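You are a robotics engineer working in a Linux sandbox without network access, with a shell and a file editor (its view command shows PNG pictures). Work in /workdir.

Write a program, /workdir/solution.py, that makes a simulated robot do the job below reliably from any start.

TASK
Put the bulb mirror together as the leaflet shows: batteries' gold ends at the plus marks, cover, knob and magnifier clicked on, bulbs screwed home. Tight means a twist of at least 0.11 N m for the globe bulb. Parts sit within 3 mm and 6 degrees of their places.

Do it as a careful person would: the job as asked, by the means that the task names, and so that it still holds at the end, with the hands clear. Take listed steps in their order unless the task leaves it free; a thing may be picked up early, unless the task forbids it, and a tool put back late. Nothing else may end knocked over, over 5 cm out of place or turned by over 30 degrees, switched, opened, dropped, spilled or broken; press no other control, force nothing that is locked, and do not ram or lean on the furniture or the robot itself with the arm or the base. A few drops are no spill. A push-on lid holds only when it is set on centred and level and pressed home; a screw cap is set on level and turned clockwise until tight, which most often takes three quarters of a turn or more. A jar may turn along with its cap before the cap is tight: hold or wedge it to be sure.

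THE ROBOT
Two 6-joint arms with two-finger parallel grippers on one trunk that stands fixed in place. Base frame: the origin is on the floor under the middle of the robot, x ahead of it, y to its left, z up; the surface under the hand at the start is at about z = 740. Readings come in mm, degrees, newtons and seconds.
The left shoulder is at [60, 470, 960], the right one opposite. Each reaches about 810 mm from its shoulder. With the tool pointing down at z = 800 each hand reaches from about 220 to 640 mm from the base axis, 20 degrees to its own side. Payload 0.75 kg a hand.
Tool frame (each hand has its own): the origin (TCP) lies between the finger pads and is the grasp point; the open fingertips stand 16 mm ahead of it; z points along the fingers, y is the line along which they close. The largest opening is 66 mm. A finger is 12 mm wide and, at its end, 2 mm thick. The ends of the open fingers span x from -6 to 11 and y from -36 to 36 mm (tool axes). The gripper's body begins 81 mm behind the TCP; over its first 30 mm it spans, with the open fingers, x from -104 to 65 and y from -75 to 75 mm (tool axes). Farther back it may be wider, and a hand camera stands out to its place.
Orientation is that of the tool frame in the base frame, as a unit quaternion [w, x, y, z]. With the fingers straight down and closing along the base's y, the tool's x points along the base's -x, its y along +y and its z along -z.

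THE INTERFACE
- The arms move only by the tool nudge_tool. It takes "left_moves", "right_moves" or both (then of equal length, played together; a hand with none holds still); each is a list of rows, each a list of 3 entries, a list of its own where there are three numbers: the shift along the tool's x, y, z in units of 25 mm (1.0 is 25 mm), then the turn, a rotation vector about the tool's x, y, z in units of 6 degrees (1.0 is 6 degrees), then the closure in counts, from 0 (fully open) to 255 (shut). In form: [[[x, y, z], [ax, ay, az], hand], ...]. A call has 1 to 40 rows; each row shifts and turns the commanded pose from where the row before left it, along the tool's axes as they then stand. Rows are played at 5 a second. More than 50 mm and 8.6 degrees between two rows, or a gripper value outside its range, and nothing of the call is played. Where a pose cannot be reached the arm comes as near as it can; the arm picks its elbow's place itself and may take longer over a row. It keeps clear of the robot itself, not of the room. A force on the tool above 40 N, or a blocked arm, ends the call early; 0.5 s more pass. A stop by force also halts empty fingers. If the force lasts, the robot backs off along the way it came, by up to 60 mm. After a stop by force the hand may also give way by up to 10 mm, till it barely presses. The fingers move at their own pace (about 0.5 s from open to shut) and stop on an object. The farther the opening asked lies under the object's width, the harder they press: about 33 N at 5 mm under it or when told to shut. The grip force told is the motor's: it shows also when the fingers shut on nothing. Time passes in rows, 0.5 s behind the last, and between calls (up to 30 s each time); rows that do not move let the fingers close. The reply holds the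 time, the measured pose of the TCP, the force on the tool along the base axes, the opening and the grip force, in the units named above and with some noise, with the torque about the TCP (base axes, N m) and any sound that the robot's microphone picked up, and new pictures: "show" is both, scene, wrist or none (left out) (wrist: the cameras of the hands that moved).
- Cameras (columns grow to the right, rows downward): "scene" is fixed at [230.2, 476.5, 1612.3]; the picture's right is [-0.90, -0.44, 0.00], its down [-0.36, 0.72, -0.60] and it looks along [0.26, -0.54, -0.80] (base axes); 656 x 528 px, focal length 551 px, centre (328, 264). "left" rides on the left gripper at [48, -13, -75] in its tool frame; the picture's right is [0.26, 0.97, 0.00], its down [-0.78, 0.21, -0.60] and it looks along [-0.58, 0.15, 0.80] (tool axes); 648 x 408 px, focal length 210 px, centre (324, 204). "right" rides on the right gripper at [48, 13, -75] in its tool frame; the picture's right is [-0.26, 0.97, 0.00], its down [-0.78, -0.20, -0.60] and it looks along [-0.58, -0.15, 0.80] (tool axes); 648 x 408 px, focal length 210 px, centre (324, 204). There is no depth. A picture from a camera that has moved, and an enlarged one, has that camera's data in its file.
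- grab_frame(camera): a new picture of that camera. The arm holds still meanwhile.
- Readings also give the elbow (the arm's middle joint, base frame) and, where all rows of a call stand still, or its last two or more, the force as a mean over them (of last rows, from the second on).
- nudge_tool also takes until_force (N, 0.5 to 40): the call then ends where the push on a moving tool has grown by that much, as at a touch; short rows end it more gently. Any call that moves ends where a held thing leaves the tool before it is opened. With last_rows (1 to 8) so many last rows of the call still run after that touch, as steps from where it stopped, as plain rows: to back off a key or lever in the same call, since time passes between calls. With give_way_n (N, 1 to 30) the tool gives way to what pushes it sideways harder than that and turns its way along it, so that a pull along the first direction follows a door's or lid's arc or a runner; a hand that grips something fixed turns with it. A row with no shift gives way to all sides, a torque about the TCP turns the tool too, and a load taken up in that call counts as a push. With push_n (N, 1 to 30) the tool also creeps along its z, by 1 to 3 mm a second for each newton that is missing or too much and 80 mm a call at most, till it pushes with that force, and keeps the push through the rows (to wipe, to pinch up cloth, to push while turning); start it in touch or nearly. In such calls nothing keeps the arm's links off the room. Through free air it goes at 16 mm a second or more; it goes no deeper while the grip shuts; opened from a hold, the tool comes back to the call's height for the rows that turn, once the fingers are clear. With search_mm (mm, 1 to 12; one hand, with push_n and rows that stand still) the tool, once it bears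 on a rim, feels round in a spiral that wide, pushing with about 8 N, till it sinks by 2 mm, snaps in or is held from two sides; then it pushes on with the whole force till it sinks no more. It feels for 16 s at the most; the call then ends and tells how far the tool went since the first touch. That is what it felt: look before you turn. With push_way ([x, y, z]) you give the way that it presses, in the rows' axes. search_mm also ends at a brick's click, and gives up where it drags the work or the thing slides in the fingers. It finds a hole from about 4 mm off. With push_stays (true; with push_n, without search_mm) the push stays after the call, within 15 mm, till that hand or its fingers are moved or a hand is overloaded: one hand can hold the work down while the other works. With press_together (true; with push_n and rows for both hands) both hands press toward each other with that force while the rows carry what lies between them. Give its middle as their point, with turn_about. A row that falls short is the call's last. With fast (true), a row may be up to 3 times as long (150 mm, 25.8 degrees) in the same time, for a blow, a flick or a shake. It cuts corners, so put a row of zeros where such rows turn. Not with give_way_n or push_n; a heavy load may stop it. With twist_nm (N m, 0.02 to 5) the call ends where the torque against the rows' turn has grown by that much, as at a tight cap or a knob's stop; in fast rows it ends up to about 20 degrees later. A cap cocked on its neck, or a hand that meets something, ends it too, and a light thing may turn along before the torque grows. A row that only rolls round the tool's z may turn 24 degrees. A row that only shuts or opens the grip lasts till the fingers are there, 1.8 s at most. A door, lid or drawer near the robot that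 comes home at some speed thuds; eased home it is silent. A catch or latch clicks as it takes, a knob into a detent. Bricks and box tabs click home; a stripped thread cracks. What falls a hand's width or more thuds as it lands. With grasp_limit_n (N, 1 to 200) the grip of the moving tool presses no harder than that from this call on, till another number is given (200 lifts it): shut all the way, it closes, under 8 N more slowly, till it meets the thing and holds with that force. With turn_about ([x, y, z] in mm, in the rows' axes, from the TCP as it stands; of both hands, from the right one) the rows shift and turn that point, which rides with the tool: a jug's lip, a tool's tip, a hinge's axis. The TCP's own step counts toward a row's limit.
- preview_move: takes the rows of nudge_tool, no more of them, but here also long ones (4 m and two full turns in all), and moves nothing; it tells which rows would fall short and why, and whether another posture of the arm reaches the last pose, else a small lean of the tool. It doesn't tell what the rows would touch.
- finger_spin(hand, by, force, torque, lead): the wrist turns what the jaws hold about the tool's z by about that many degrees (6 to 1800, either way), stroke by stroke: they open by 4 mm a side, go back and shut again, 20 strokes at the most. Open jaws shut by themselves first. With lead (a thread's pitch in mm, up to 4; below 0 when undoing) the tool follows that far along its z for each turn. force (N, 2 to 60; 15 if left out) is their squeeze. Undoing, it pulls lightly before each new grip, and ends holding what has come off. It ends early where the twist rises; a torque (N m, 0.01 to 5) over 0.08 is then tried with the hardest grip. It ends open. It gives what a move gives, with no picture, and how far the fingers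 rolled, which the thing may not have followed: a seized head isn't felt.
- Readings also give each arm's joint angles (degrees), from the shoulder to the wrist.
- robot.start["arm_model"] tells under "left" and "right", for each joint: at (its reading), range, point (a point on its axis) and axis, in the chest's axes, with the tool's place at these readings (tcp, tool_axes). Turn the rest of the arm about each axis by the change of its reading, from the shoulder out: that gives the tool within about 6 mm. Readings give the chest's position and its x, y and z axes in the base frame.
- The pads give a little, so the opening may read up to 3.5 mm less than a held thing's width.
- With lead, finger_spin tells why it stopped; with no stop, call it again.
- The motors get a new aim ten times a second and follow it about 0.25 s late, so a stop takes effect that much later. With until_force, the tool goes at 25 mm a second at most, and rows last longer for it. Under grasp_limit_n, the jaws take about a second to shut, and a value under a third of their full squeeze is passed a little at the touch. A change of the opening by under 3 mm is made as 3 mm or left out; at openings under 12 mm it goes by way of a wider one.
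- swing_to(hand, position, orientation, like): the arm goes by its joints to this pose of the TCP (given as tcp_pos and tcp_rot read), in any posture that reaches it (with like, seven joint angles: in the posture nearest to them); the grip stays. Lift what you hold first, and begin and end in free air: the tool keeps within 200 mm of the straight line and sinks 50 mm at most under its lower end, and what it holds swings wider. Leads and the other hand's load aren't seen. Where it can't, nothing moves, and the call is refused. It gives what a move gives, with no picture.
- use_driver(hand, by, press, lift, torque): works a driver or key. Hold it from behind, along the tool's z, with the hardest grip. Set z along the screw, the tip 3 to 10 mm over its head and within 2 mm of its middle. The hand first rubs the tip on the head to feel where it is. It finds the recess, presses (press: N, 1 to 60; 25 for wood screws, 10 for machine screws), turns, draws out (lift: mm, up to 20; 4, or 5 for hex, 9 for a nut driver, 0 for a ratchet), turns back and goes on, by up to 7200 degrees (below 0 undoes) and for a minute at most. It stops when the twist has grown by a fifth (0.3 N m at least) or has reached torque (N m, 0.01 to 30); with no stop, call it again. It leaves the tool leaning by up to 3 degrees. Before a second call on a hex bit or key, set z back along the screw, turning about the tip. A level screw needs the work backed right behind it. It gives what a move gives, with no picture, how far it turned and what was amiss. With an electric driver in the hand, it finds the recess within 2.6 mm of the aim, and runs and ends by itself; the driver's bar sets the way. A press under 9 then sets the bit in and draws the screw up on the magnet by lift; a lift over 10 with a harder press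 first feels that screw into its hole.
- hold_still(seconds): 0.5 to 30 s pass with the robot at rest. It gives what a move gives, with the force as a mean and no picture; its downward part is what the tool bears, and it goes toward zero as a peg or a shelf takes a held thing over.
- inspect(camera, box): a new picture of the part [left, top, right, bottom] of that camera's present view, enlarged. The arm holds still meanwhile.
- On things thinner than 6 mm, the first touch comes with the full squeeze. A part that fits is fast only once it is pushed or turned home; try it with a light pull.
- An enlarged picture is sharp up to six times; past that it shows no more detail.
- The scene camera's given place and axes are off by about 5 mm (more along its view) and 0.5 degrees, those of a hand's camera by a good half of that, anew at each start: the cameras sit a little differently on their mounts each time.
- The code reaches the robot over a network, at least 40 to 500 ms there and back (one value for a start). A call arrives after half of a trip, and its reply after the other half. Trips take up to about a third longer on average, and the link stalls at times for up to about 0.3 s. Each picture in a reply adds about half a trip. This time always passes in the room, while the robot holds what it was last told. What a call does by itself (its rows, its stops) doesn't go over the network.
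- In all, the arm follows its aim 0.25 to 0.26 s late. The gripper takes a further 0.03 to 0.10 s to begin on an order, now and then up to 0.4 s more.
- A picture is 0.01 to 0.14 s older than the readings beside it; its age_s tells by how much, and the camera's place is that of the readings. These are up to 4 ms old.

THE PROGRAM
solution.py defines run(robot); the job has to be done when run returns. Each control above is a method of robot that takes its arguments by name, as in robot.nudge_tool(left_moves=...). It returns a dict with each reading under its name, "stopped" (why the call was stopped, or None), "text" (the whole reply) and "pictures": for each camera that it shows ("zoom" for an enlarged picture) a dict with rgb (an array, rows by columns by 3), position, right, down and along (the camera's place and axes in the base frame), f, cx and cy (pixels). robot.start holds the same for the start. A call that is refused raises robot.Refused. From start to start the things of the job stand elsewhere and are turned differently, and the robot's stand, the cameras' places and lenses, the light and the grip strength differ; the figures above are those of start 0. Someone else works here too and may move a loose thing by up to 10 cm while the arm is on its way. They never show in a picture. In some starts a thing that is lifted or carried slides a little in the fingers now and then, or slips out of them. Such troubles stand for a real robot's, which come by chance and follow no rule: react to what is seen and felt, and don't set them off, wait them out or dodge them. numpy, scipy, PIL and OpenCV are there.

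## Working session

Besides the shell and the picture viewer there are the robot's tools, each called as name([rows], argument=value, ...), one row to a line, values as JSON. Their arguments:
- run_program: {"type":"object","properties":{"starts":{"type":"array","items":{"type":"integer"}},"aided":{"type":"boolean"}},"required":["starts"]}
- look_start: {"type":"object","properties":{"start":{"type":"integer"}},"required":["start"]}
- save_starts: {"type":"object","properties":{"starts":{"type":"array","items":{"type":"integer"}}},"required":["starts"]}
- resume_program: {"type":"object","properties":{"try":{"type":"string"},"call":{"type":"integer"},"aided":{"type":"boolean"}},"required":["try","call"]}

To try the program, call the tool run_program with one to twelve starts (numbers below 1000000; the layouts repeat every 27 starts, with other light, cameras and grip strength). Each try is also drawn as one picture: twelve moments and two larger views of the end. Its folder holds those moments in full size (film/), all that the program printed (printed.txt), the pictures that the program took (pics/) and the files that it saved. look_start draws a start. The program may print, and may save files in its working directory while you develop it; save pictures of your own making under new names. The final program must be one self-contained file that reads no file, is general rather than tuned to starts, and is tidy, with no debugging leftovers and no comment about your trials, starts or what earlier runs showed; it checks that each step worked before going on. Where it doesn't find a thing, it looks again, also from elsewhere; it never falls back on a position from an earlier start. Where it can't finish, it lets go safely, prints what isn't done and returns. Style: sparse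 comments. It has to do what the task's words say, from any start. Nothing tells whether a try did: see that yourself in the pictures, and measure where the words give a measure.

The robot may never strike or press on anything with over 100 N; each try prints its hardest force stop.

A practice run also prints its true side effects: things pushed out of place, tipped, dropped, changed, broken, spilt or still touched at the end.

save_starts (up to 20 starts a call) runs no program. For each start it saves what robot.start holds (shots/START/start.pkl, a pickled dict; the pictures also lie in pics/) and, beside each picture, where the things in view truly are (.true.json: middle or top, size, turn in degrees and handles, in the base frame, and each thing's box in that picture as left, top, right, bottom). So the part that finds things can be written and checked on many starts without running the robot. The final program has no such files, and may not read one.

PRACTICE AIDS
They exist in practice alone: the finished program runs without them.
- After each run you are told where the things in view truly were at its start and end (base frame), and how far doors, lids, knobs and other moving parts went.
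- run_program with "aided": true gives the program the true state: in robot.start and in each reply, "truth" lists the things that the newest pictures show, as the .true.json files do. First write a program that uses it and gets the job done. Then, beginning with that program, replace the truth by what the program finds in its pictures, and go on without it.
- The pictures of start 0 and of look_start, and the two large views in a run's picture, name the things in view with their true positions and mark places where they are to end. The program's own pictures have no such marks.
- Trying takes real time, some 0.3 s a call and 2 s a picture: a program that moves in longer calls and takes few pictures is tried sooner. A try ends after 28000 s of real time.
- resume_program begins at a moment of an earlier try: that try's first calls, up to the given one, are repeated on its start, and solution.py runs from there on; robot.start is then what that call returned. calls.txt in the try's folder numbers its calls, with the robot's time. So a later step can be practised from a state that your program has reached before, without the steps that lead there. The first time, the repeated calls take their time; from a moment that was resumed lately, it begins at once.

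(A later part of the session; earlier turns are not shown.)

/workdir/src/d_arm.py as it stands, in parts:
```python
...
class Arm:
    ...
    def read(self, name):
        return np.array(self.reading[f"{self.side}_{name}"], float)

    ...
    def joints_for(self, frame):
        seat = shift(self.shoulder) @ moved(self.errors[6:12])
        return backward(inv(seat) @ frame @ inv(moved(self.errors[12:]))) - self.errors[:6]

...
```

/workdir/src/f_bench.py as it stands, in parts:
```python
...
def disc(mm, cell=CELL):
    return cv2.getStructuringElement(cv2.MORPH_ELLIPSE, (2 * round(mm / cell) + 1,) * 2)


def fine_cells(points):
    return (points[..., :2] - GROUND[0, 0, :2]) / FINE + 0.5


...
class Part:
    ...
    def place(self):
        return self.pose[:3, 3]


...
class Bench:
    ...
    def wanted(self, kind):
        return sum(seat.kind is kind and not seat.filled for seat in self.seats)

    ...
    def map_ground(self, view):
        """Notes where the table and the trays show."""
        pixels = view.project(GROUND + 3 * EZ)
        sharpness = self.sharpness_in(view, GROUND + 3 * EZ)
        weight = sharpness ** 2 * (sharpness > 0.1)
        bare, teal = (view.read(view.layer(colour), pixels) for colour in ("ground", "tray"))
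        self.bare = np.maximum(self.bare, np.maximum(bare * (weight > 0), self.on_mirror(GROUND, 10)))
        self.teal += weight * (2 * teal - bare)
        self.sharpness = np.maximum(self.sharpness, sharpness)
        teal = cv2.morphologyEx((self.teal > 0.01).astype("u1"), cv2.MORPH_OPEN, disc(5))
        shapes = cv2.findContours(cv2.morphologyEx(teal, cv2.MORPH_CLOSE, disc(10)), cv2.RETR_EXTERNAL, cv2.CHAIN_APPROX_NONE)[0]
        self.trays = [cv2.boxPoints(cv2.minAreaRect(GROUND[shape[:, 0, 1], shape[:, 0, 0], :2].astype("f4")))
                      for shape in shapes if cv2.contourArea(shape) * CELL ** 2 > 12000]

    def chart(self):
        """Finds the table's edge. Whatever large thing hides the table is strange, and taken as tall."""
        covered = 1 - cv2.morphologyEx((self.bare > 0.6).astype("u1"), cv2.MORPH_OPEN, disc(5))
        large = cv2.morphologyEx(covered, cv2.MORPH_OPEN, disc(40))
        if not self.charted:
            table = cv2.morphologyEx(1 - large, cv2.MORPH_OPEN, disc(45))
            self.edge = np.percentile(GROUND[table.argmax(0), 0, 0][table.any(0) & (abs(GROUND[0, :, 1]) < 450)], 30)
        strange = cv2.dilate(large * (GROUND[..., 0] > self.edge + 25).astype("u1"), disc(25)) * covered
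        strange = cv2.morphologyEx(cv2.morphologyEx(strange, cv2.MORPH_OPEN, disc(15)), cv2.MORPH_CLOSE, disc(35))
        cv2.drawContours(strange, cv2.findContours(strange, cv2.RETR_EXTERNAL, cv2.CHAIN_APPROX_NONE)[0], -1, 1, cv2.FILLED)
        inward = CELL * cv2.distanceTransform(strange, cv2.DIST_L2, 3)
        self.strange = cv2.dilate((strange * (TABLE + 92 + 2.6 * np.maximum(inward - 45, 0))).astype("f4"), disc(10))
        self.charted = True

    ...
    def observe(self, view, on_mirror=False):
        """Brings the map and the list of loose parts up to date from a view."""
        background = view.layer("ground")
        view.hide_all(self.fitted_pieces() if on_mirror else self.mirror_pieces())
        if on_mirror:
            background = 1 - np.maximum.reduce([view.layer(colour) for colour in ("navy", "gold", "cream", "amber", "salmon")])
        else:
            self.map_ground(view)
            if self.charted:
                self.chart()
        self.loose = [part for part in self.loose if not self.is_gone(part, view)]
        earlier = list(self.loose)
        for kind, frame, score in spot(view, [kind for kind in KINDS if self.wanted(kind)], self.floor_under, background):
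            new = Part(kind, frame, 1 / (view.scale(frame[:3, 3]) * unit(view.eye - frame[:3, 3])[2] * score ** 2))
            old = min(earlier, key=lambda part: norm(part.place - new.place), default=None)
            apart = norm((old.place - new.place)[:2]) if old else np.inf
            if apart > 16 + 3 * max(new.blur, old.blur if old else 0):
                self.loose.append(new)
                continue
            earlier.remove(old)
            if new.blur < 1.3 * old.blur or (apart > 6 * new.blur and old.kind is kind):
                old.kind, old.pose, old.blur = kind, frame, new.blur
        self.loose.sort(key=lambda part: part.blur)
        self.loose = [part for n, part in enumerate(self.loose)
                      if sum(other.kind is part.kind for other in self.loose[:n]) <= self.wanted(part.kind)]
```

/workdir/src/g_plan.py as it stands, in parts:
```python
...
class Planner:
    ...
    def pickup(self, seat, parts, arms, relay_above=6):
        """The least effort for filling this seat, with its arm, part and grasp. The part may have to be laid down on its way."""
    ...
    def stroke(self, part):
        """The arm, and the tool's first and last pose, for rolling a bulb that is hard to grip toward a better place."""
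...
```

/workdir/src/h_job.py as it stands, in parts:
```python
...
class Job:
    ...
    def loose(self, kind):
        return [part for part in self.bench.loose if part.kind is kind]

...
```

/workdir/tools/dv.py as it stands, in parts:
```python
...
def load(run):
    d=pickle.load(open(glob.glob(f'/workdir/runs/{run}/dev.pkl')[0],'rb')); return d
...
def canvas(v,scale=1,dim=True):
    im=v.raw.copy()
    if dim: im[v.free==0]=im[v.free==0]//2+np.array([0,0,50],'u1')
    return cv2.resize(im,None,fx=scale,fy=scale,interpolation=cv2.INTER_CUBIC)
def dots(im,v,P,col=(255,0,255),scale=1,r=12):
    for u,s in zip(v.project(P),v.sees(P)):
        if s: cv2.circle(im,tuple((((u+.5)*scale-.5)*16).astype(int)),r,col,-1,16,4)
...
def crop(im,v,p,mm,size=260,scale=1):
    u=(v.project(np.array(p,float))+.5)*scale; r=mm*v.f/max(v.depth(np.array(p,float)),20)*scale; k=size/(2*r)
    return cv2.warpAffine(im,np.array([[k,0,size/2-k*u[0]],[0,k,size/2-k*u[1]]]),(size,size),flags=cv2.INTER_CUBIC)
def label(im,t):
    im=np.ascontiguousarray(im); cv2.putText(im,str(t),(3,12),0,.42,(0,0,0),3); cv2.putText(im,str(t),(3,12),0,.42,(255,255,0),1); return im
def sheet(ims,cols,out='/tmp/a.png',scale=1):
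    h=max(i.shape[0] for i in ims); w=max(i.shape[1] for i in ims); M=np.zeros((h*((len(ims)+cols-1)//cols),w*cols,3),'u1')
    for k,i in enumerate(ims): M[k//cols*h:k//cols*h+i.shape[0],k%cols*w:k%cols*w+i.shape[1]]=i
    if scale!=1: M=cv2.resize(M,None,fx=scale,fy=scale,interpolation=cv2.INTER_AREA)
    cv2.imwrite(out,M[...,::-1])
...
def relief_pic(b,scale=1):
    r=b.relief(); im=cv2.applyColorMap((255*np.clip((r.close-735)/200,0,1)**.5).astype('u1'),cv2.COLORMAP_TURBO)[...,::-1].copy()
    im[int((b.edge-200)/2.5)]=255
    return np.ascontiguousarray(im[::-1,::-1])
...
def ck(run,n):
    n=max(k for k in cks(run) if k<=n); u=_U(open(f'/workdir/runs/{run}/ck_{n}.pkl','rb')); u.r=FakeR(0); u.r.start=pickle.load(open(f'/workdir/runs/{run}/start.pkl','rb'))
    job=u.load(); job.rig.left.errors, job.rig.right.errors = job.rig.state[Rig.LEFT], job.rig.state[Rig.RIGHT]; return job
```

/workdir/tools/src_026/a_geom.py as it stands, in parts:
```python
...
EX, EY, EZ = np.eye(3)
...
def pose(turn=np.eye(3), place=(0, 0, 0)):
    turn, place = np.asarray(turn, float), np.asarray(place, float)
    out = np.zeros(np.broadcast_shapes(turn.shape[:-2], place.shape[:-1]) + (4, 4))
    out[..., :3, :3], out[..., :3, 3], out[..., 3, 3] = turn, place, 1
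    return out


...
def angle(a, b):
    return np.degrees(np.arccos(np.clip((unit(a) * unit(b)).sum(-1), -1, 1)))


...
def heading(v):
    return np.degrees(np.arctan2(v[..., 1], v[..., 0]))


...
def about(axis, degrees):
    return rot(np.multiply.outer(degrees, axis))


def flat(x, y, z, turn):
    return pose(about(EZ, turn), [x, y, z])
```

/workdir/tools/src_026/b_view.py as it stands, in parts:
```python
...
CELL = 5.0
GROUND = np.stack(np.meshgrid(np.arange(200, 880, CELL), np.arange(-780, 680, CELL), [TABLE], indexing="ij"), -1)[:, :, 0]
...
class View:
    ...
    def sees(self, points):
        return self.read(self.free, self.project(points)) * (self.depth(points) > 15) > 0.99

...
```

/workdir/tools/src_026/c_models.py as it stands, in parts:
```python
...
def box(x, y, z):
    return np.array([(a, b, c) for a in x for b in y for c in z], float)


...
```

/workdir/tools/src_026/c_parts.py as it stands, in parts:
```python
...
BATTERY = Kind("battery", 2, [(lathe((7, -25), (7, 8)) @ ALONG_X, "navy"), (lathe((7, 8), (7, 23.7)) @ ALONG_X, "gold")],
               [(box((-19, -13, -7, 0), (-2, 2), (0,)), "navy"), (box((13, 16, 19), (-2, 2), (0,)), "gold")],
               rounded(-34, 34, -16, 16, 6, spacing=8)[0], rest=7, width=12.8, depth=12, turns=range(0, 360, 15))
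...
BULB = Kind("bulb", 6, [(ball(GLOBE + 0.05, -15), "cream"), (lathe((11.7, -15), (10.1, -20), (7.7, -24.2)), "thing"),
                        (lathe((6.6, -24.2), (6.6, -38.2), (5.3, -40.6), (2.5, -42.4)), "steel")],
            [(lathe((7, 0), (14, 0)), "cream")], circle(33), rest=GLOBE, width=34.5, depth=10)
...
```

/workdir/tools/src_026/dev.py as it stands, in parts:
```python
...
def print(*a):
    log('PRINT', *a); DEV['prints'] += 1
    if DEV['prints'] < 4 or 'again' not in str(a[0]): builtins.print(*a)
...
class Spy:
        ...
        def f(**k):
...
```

View /tmp/a.png

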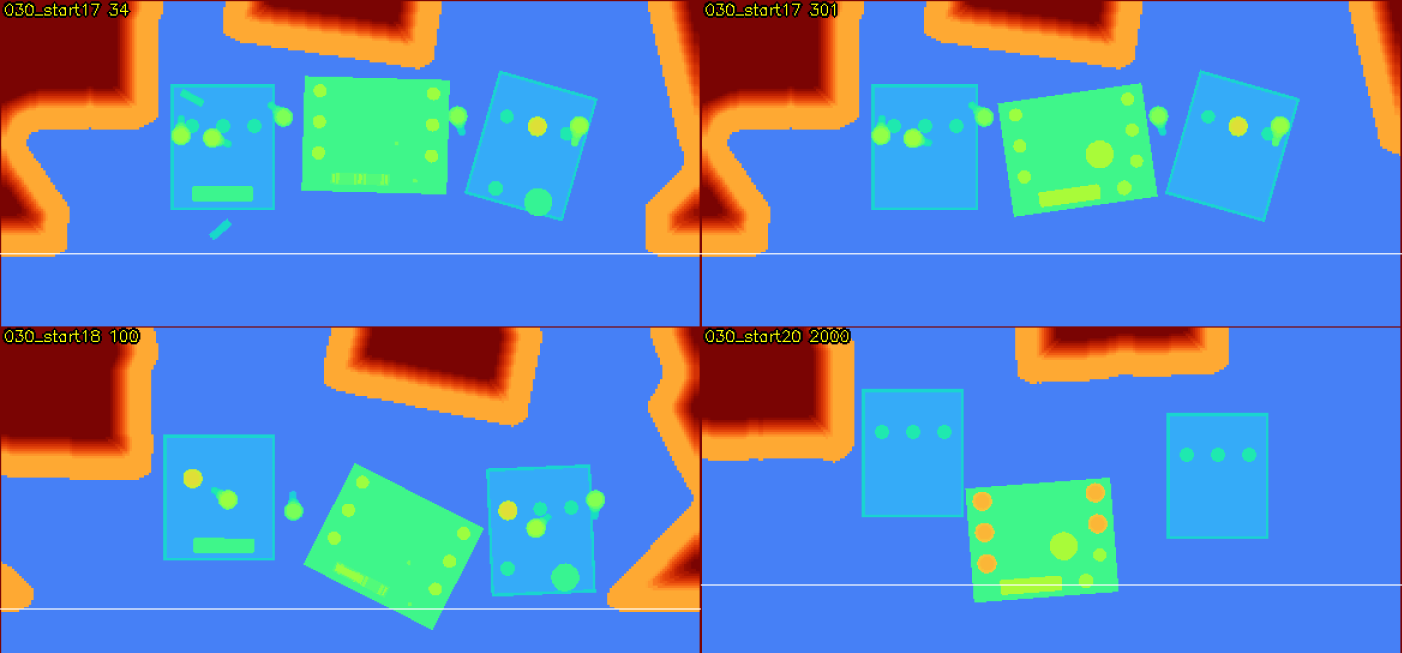

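View /tmp/b.png

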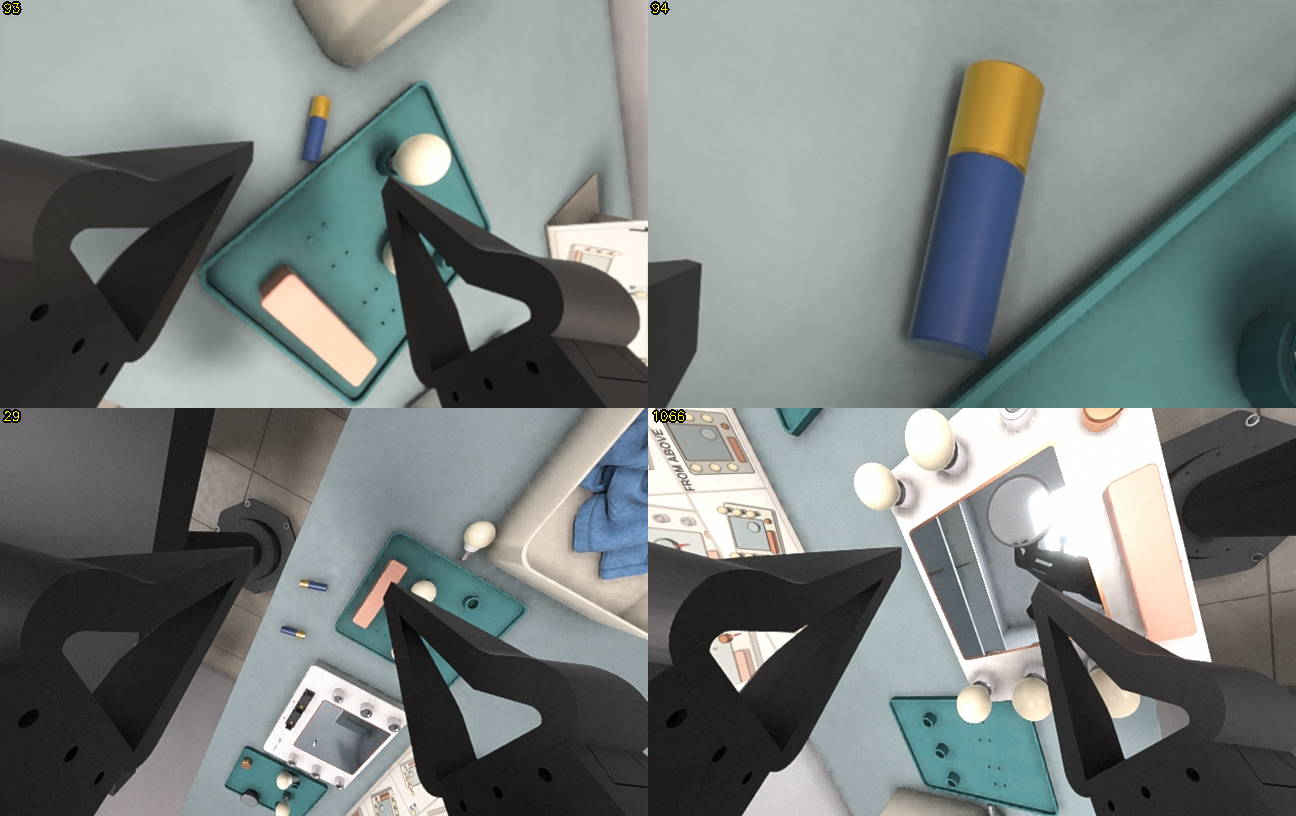

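```bash
cd /workdir && python3 - <<'E'
p='src/f_bench.py'; s=open(p).read()
s=s.replace('''        teal = cv2.morphologyEx((self.teal > 0.01).astype("u1"), cv2.MORPH_OPEN, disc(5))
        shapes = cv2.findContours(cv2.morphologyEx(teal, cv2.MORPH_CLOSE, disc(10)), cv2.RETR_EXTERNAL, cv2.CHAIN_APPROX_NONE)[0]
        self.trays = [cv2.boxPoints(cv2.minAreaRect(GROUND[shape[:, 0, 1], shape[:, 0, 0], :2].astype("f4")))
                      for shape in shapes if cv2.contourArea(shape) * CELL ** 2 > 12000]
''','''        teal = opened(filled(opened(self.teal > 0.01, 5), 10), 20)
        self.trays = [cv2.boxPoints(cv2.minAreaRect(GROUND[shape[:, 0, 1], shape[:, 0, 0], :2].astype("f4")))
                      for shape in contours(teal) if cv2.contourArea(shape) * CELL ** 2 > 12000]
''')
s=s.replace('''        covered = 1 - cv2.morphologyEx((self.bare > 0.6).astype("u1"), cv2.MORPH_OPEN, disc(5))
        large = cv2.morphologyEx(covered, cv2.MORPH_OPEN, disc(40))
        if not self.charted:
            table = cv2.morphologyEx(1 - large, cv2.MORPH_OPEN, disc(45))
''','''        for part in self.loose:
            self.bare[norm((GROUND - part.place)[..., :2], axis=-1) < part.kind.width / 2 + 4] = 1
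        covered = 1 - opened(self.bare > 0.6, 5)
        large = opened(covered, 40)
        if not self.charted:
            table = opened(1 - large, 45)
''')
s=s.replace('''        strange = cv2.morphologyEx(cv2.morphologyEx(strange, cv2.MORPH_OPEN, disc(15)), cv2.MORPH_CLOSE, disc(35))
        cv2.drawContours(strange, cv2.findContours(strange, cv2.RETR_EXTERNAL, cv2.CHAIN_APPROX_NONE)[0], -1, 1, cv2.FILLED)
''','''        strange = filled(opened(strange, 15), 35)
''')
s=s.replace('''def fine_cells(points):''','''def contours(mask):
    return cv2.findContours(mask, cv2.RETR_EXTERNAL, cv2.CHAIN_APPROX_NONE)[0]


def opened(mask, mm):
    """The mask without what is thinner than a disc of this radius."""
    return cv2.morphologyEx(mask.astype("u1"), cv2.MORPH_OPEN, disc(mm))


def filled(mask, mm):
    """The mask without holes, and without gaps narrower than a disc of this radius."""
    mask = cv2.morphologyEx(mask, cv2.MORPH_CLOSE, disc(mm))
    return cv2.drawContours(mask, contours(mask), -1, 1, cv2.FILLED)


def fine_cells(points):''')
s=s.replace('''            self.map_ground(view)
            if self.charted:
                self.chart()
''','''            self.map_ground(view)
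''')
s=s.replace('''                      if sum(other.kind is part.kind for other in self.loose[:n]) <= self.wanted(part.kind)]
''','''                      if sum(other.kind is part.kind for other in self.loose[:n]) <= self.wanted(part.kind)]
        if self.charted:
            self.chart()
''')
open(p,'w').write(s)
E
tail -5 src/f_bench.py; cat > /tmp/t.py <<'E'
exec(open('tools/dv.py').read())
def retray(b):
    teal = opened(filled(opened(b.teal > 0.01, 5), 10), 20)
    b.trays = [cv2.boxPoints(cv2.minAreaRect(GROUND[shape[:, 0, 1], shape[:, 0, 0], :2].astype("f4"))) for shape in contours(teal) if cv2.contourArea(shape) * CELL ** 2 > 12000]
if __name__=='__main__':
  for run in sorted(glob.glob('runs/030_*')+glob.glob('runs/026_*')):
    run=run[5:]; job=ck(run,60); b=job.bench
    sz=lambda: ' '.join('%.0fx%.0f'%tuple(sorted(norm(np.diff(t[:3],axis=0),axis=1))) for t in b.trays)
    a=sz(); retray(b); print(run,a,'->',sz())
E
python3 /tmp/t.py; grep "pickup\|PRINT\|loose" runs/030_start20/log.txt | awk -F'[][ ]' '$2>=640' | head -12 | cut -c1-150
```

```text
        self.loose.sort(key=lambda part: part.blur)
        self.loose = [part for n, part in enumerate(self.loose)
                      if sum(other.kind is part.kind for other in self.loose[:n]) <= self.wanted(part.kind)]
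        if self.charted:
            self.chart()
026_start1 210x265 210x265 -> 210x260 210x265
026_start11 210x260 215x264 -> 210x260 211x264
026_start12 214x264 212x267 -> 215x260 212x267
026_start13 210x260 217x265 -> 210x260 217x264
026_start14 205x260 210x265 -> 205x260 210x265
026_start15 205x260 212x265 -> 205x260 211x263
026_start16 210x260 215x264 -> 210x260 215x264
026_start2 210x265 210x265 -> 210x260 210x260
026_start3 212x263 212x266 -> 212x249 212x263
026_start4 210x265 214x268 -> 210x265 214x268
026_start5 205x260 212x265 -> 205x230 212x265
026_start8 212x264 210x255 -> 212x264 210x255
030_start17 215x260 210x264 -> 210x264 210x260
030_start18 230x260 215x264 -> 215x260 210x265
030_start19 211x264 219x266 -> 211x264 219x265
030_start20 210x260 210x260 -> 210x260 210x260
030_start21 218x264 213x265 -> 215x265 213x264
030_start22 205x260 210x260 -> 205x260 210x260
030_start23 210x260 212x263 -> 210x260 212x261
030_start24 216x265 213x263 -> 216x265 212x264
030_start25 219x264 210x265 -> 218x264 210x265
030_start26 213x263 215x264 -> 213x263 215x264
030_start31 210x265 214x266 -> 210x265 214x266
030_start33 210x265 212x264 -> 210x265 210x264
[642 1057] pickup right bulb 2 cost 4.9 left [409.5 277.1 758. ] tilt 24 q [-41. 50. 95. 25. 61. 42.]
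[644 1061] loose bu(398,282) bu(591,386)
[645 1061] pickup right bulb 2 cost 4.8 left [397.6 281.8 757.8] tilt 21 q [-41. 45. 87. 27. 52. 51.]
[720 1177] pickup right bulb 3 cost 99.4 right [591.4 385.8 759.1] tilt 54 q [62. 93. 178. -27. 134. -76.]
[720 1177] PRINT the bulb cannot be reached; trying again
[722 1200] loose 
[723 1203] loose 
[724 1207] loose 
[725 1211] loose 
[728 1224] loose bu(592,387)
[728 1224] pickup right bulb 3 cost 99.4 right [591.7 387.3 758.1] tilt 53 q [62. 93. 178. -26. 133. -77.]
[728 1224] PRINT the bulb cannot be reached; trying again
```

```bash
cd /workdir && python3 - <<'E'
p='src/f_bench.py'; s=open(p).read()
s=s.replace('''        teal = opened(filled(opened(self.teal > 0.01, 5), 10), 20)
        self.trays = [cv2.boxPoints(cv2.minAreaRect(GROUND[shape[:, 0, 1], shape[:, 0, 0], :2].astype("f4")))
                      for shape in contours(teal) if cv2.contourArea(shape) * CELL ** 2 > 12000]
''','''        count, labels = cv2.connectedComponents(filled(opened(self.teal > 0.01, 5), 10))
        self.trays = [rectangle(GROUND[labels == n]) for n in range(1, count) if (labels == n).sum() * CELL ** 2 > 12000]
''')
s=s.replace('''def contours(mask):
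    return cv2.findContours(mask, cv2.RETR_EXTERNAL, cv2.CHAIN_APPROX_NONE)[0]


''','')
s=s.replace('''    return cv2.drawContours(mask, contours(mask), -1, 1, cv2.FILLED)
''','''    return cv2.drawContours(mask, cv2.findContours(mask, cv2.RETR_EXTERNAL, cv2.CHAIN_APPROX_NONE)[0], -1, 1, cv2.FILLED)


def rectangle(points):
    """The corners of the smallest rectangle round all but a few stray points."""
    turns = about(EZ, np.arange(90))
    spans = np.percentile(points @ turns, [1, 99], axis=1)
    best = np.diff(spans, axis=0)[0, :, :2].prod(1).argmin()
    x, y, _ = spans[:, best].T + [-1, 1]
    return (box(x, y, (0,))[[0, 1, 3, 2]] @ turns[best].T)[:, :2].astype("f4")
''')
open(p,'w').write(s)
E
cat > /tmp/t.py <<'E'
exec(open('tools/dv.py').read())
def retray(b):
    count, labels = cv2.connectedComponents(filled(opened(b.teal > 0.01, 5), 10))
    b.trays = [rectangle(GROUND[labels == n]) for n in range(1, count) if (labels == n).sum() * CELL ** 2 > 12000]
if __name__=='__main__':
  for run in sorted(glob.glob('runs/030_*')+glob.glob('runs/026_*')):
    run=run[5:]; job=ck(run,60); b=job.bench
    sz=lambda: ' '.join('%.0fx%.0f(%.0f,%.0f)'%(*sorted(norm(np.diff(t[:3],axis=0),axis=1)),*t.mean(0)) for t in b.trays)
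    a=sz(); retray(b); print(run,a,'->',sz())
  for run,n in (('030_start18',94),('030_start18',111),('030_start20',720)):
    job=ck(run,n); b=job.bench; retray(b)
    d=load(run)
    if '18' in run: b.loose=[p for p in b.loose if p.kind is not BATTERY]+[Part(BATTERY,flat(523.3,338.5,747,38))]
    b.chart()
    seat=[s for s in b.seats if not s.done][0]
    cost,arm,part,grasp=job.planner.pickup(seat,job.loose(seat.kind),job.arms)
    print(run,b.trays[0].round().tolist(),cost,arm.side,part.place,angle(grasp[:3,2],-EZ),arm.joints_for(grasp), seat.kind is BULB and job.planner.stroke(part))
  im=relief_pic(b); cv2.imwrite('/tmp/a.png',cv2.resize(im[:200,:250],None,fx=3,fy=3,interpolation=0)[...,::-1])
E
python3 /tmp/t.py
```

```text
026_start1 210x265(538,200) 210x265(497,-420) -> 212x257(498,-420) 209x260(537,201)
026_start11 210x260(570,220) 215x264(529,-419) -> 208x260(528,-417) 207x257(568,218)
026_start12 214x264(574,223) 212x267(562,-441) -> 209x262(562,-441) 211x257(572,224)
026_start13 210x260(580,215) 217x265(567,-413) -> 211x258(568,-411) 212x261(580,215)
026_start14 205x260(520,-412) 210x265(518,235) -> 208x261(517,235) 207x261(520,-413)
026_start15 205x260(575,232) 212x265(478,-403) -> 207x259(477,-404) 206x260(575,232)
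026_start16 210x260(530,230) 215x264(527,-414) -> 212x259(526,-415) 207x262(530,228)
026_start2 210x265(532,220) 210x265(507,-425) -> 211x262(510,-426) 207x256(533,222)
026_start3 212x263(512,-400) 212x266(514,225) -> 209x257(515,224) 209x259(512,-400)
026_start4 210x265(522,230) 214x268(506,-425) -> 211x261(508,-425) 207x259(522,232)
026_start5 205x260(520,212) 212x265(509,-405) -> 208x260(509,-405) 207x260(521,213)
026_start8 212x264(541,-400) 210x255(518,215) -> 211x256(517,214) 209x259(541,-400)
030_start17 215x260(570,212) 210x264(574,-429) -> 207x259(574,-429) 208x262(570,213)
030_start18 230x260(520,220) 215x264(452,-450) -> 207x257(452,-448) 210x258(518,211)
030_start19 211x264(539,215) 219x266(525,-455) -> 214x261(525,-455) 206x260(539,215)
030_start20 210x260(610,235) 210x260(565,-400) -> 207x262(565,-402) 210x260(610,236)
030_start21 218x264(509,213) 213x265(456,-428) -> 210x260(456,-428) 211x259(509,211)
030_start22 205x260(525,238) 210x260(520,-415) -> 207x262(520,-412) 207x256(526,238)
030_start23 210x260(525,205) 212x263(536,-460) -> 207x258(535,-459) 210x261(525,204)
030_start24 216x265(549,-459) 213x263(532,202) -> 209x259(532,202) 211x261(550,-458)
030_start25 219x264(533,278) 210x265(518,-370) -> 212x261(518,-369) 214x259(532,277)
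030_start26 213x263(542,233) 215x264(501,-420) -> 212x260(501,-420) 207x257(542,232)
030_start31 210x265(522,230) 214x266(510,-426) -> 212x260(511,-427) 210x260(520,230)
030_start33 210x265(529,204) 212x264(530,-428) -> 207x260(530,-426) 208x261(528,204)
030_start18 [[324.0, -551.0], [324.0, -344.0], [581.0, -344.0], [581.0, -551.0]] 6.347737587936382 left [523.3 338.5 747. ] 7.999999999999981 [-14.49  50.64  99.01  -3.37  43.17 -44.93] False
030_start18 [[324.0, -551.0], [324.0, -344.0], [581.0, -344.0], [581.0, -551.0]] 6.182077090283579 left [523.3 338.5 747. ] 7.999999999999981 [-14.49  50.64  99.01  -3.37  43.17 -44.93] FalseTraceback (most recent call last):
  File "/tmp/t.py", line 16, in <module>
    cost,arm,part,grasp=job.planner.pickup(seat,job.loose(seat.kind),job.arms)
                        ~~~~~~~~~~~~~~~~~~^^^^^^^^^^^^^^^^^^^^^^^^^^^^^^^^^^^^
  File "/workdir/src/g_plan.py", line 138, in pickup
    if min((cost + onward[arm]).min() for _, arm, cost, _ in grasps) > relay_above:
       ~~~^^^^^^^^^^^^^^^^^^^^^^^^^^^^^^^^^^^^^^^^^^^^^^^^^^^^^^^^^^
ValueError: min() iterable argument is empty
```

View /tmp/a.png

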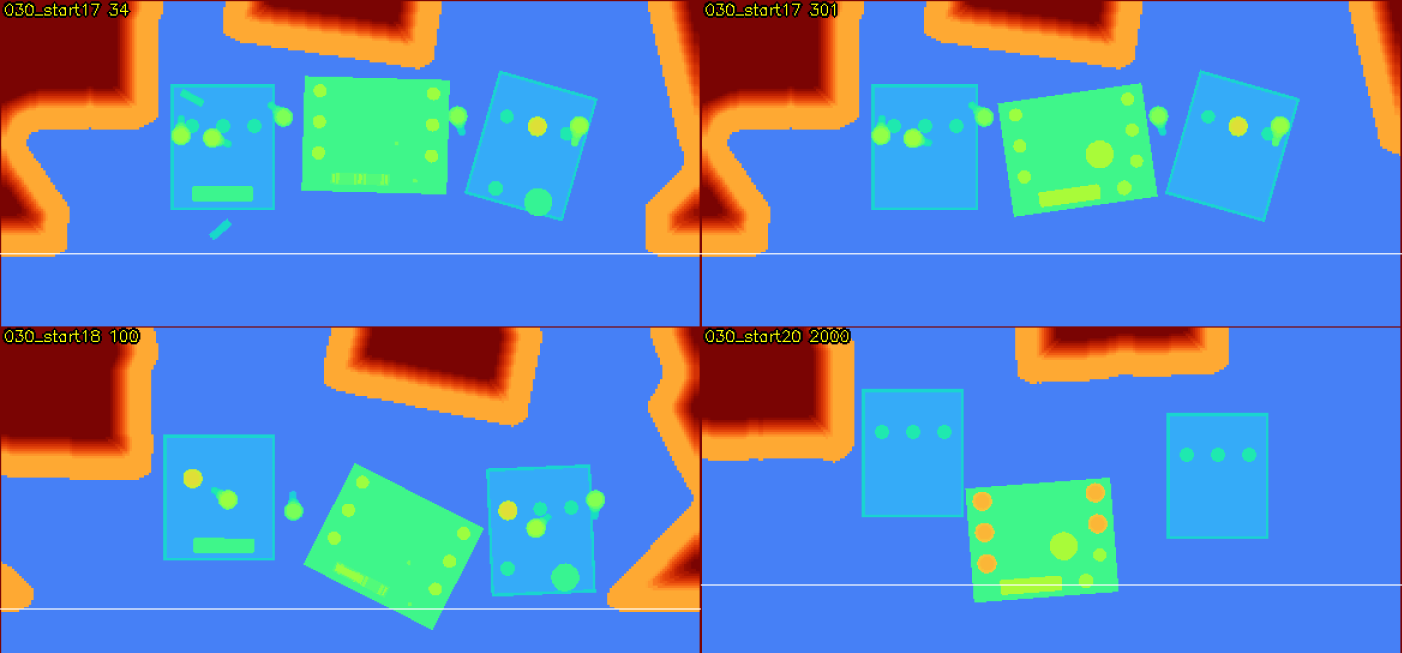

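```bash
cd /workdir && cp /tmp/t.py tools/retray.py && cat > /tmp/t.py <<'E'
__name__='x'; exec(open('tools/retray.py').read())
job=ck('030_start20',720); b=job.bench; retray(b)
part=[p for p in ck('030_start20',645).loose(BULB) if p.place[1]>370][0]
b.loose=[part]; print(part.place,heading(part.pose[:3,2]),angle(part.pose[:3,2],EZ))
ims=[relief_pic(b)]
b.chart(); ims.append(relief_pic(b))
ims.append(np.repeat((255*b.bare[::-1,::-1]).astype('u1').repeat(2,0).repeat(2,1)[...,None],3,2))
seat=[s for s in b.seats if not s.done][0]
cost,arm,part,grasp=job.planner.pickup(seat,job.loose(seat.kind),job.arms)
print(cost,arm.side,part.place,angle(grasp[:3,2],-EZ),arm.joints_for(grasp),heading(grasp[:3,1]), job.planner.stroke(part))
sheet([cv2.resize(im[50:170,90:210],None,fx=4,fy=4,interpolation=0) for im in ims],3)
E
python3 /tmp/t.py
```

```text
[591.37 385.75 759.07] 102.99239056373482 74.72418934114089
99.43806142491546 right [591.37 385.75 759.07] 54.48157205825333 [ 62.38  93.4  177.78 -26.85 134.04 -76.5 ] -154.6600937072513 None
```

View /tmp/a.png

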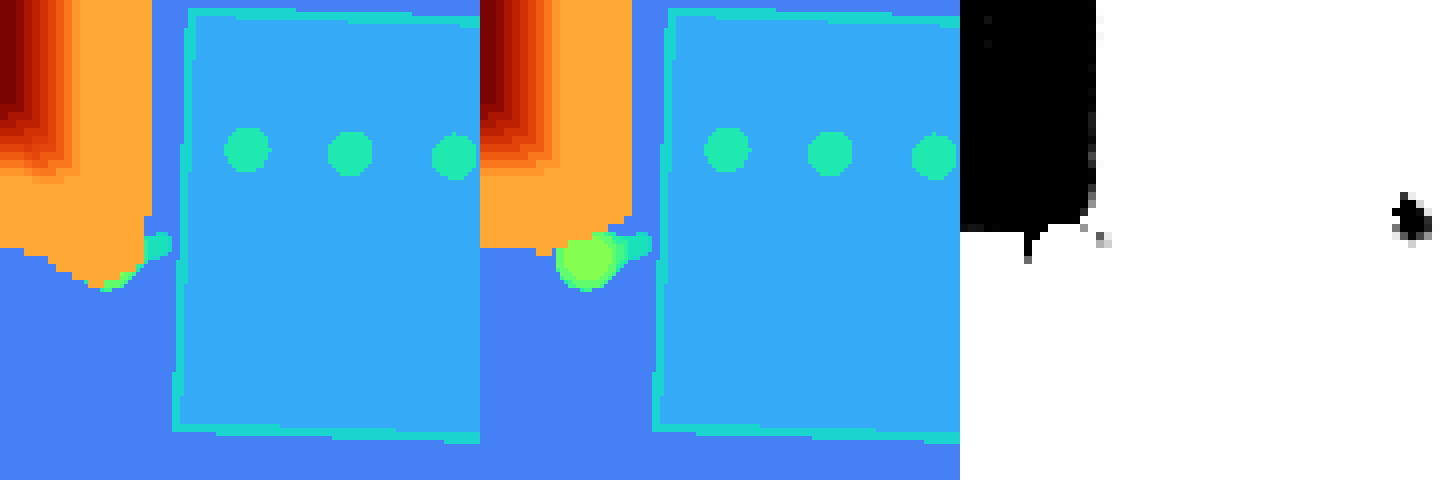

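```bash
cd /workdir && cat > /tmp/t.py <<'E'
__name__='x'; exec(open('tools/retray.py').read())
import json
for run in ('030_start20','030_start18','030_start19','030_start21','030_start22','030_start24','030_start31','026_start16','026_start2','030_start17'):
    k=int(run.split('start')[1])%27
    T=None
    for f in glob.glob(f'/workdir/shots/{k}/pics/*.true.json'):
        j=json.load(open(f)); j=j if isinstance(j,list) else [v for v in j.values() if isinstance(v,list)][0]
        for t in j:
            if t['name']=='wash tub': T=t
    for n in (60,600):
        b=ck(run,n).bench; c=b.bare<=0.6
        X,Y=GROUND[:,0,0],GROUND[0,:,1]
        ix=np.argmin(abs(X-720)); iy=np.argmin(abs(Y-450))
        ys=Y[c[ix]&(Y>300)]; xs=X[c[:,iy]&(X>480)]
        print(run,n,T and (T['centre'],T['size']),'covered from x',xs[:1],'y',ys[:1])
d=load('030_start20')
L=[e for e in d['views'] if e['tag']=='observe' and e['side']=='left']
ims=[]
for e in L:
    v=mk(e); p=np.array([600,386,759.])
    if v.sees(p[None])[0] and norm(v.eye-p)<330 and len(ims)<8:
        im=canvas(v,1,False); dots(im,v,np.array([[x,y,743] for x in (610,620,630) for y in range(380,480,10)],float),r=8)
        ims.append(label(crop(im,v,p,80,330),e['n']))
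sheet(ims,4)
E
python3 /tmp/t.py
```

```text
030_start20 60 None covered from x [610.] y [370.]
030_start20 600 None covered from x [610.] y [370.]
030_start18 60 None covered from x [570.] y [370.]
030_start18 600 None covered from x [570.] y [370.]
030_start19 60 None covered from x [570.] y [365.]
030_start19 600 None covered from x [570.] y [365.]
030_start21 60 None covered from x [545.] y [365.]
030_start21 600 None covered from x [570.] y [365.]
030_start22 60 None covered from x [570.] y [365.]
030_start22 600 None covered from x [570.] y [365.]
030_start24 60 None covered from x [570.] y [365.]
030_start24 600 None covered from x [570.] y [365.]
030_start31 60 None covered from x [565.] y [360.]
030_start31 600 None covered from x [565.] y [360.]
026_start16 60 None covered from x [570.] y [305.]
026_start16 600 None covered from x [570.] y [305.]
026_start2 60 None covered from x [570.] y [360.]
026_start2 600 None covered from x [570.] y [360.]
030_start17 60 None covered from x [620.] y [360.]
030_start17 600 None covered from x [620.] y [360.]
```

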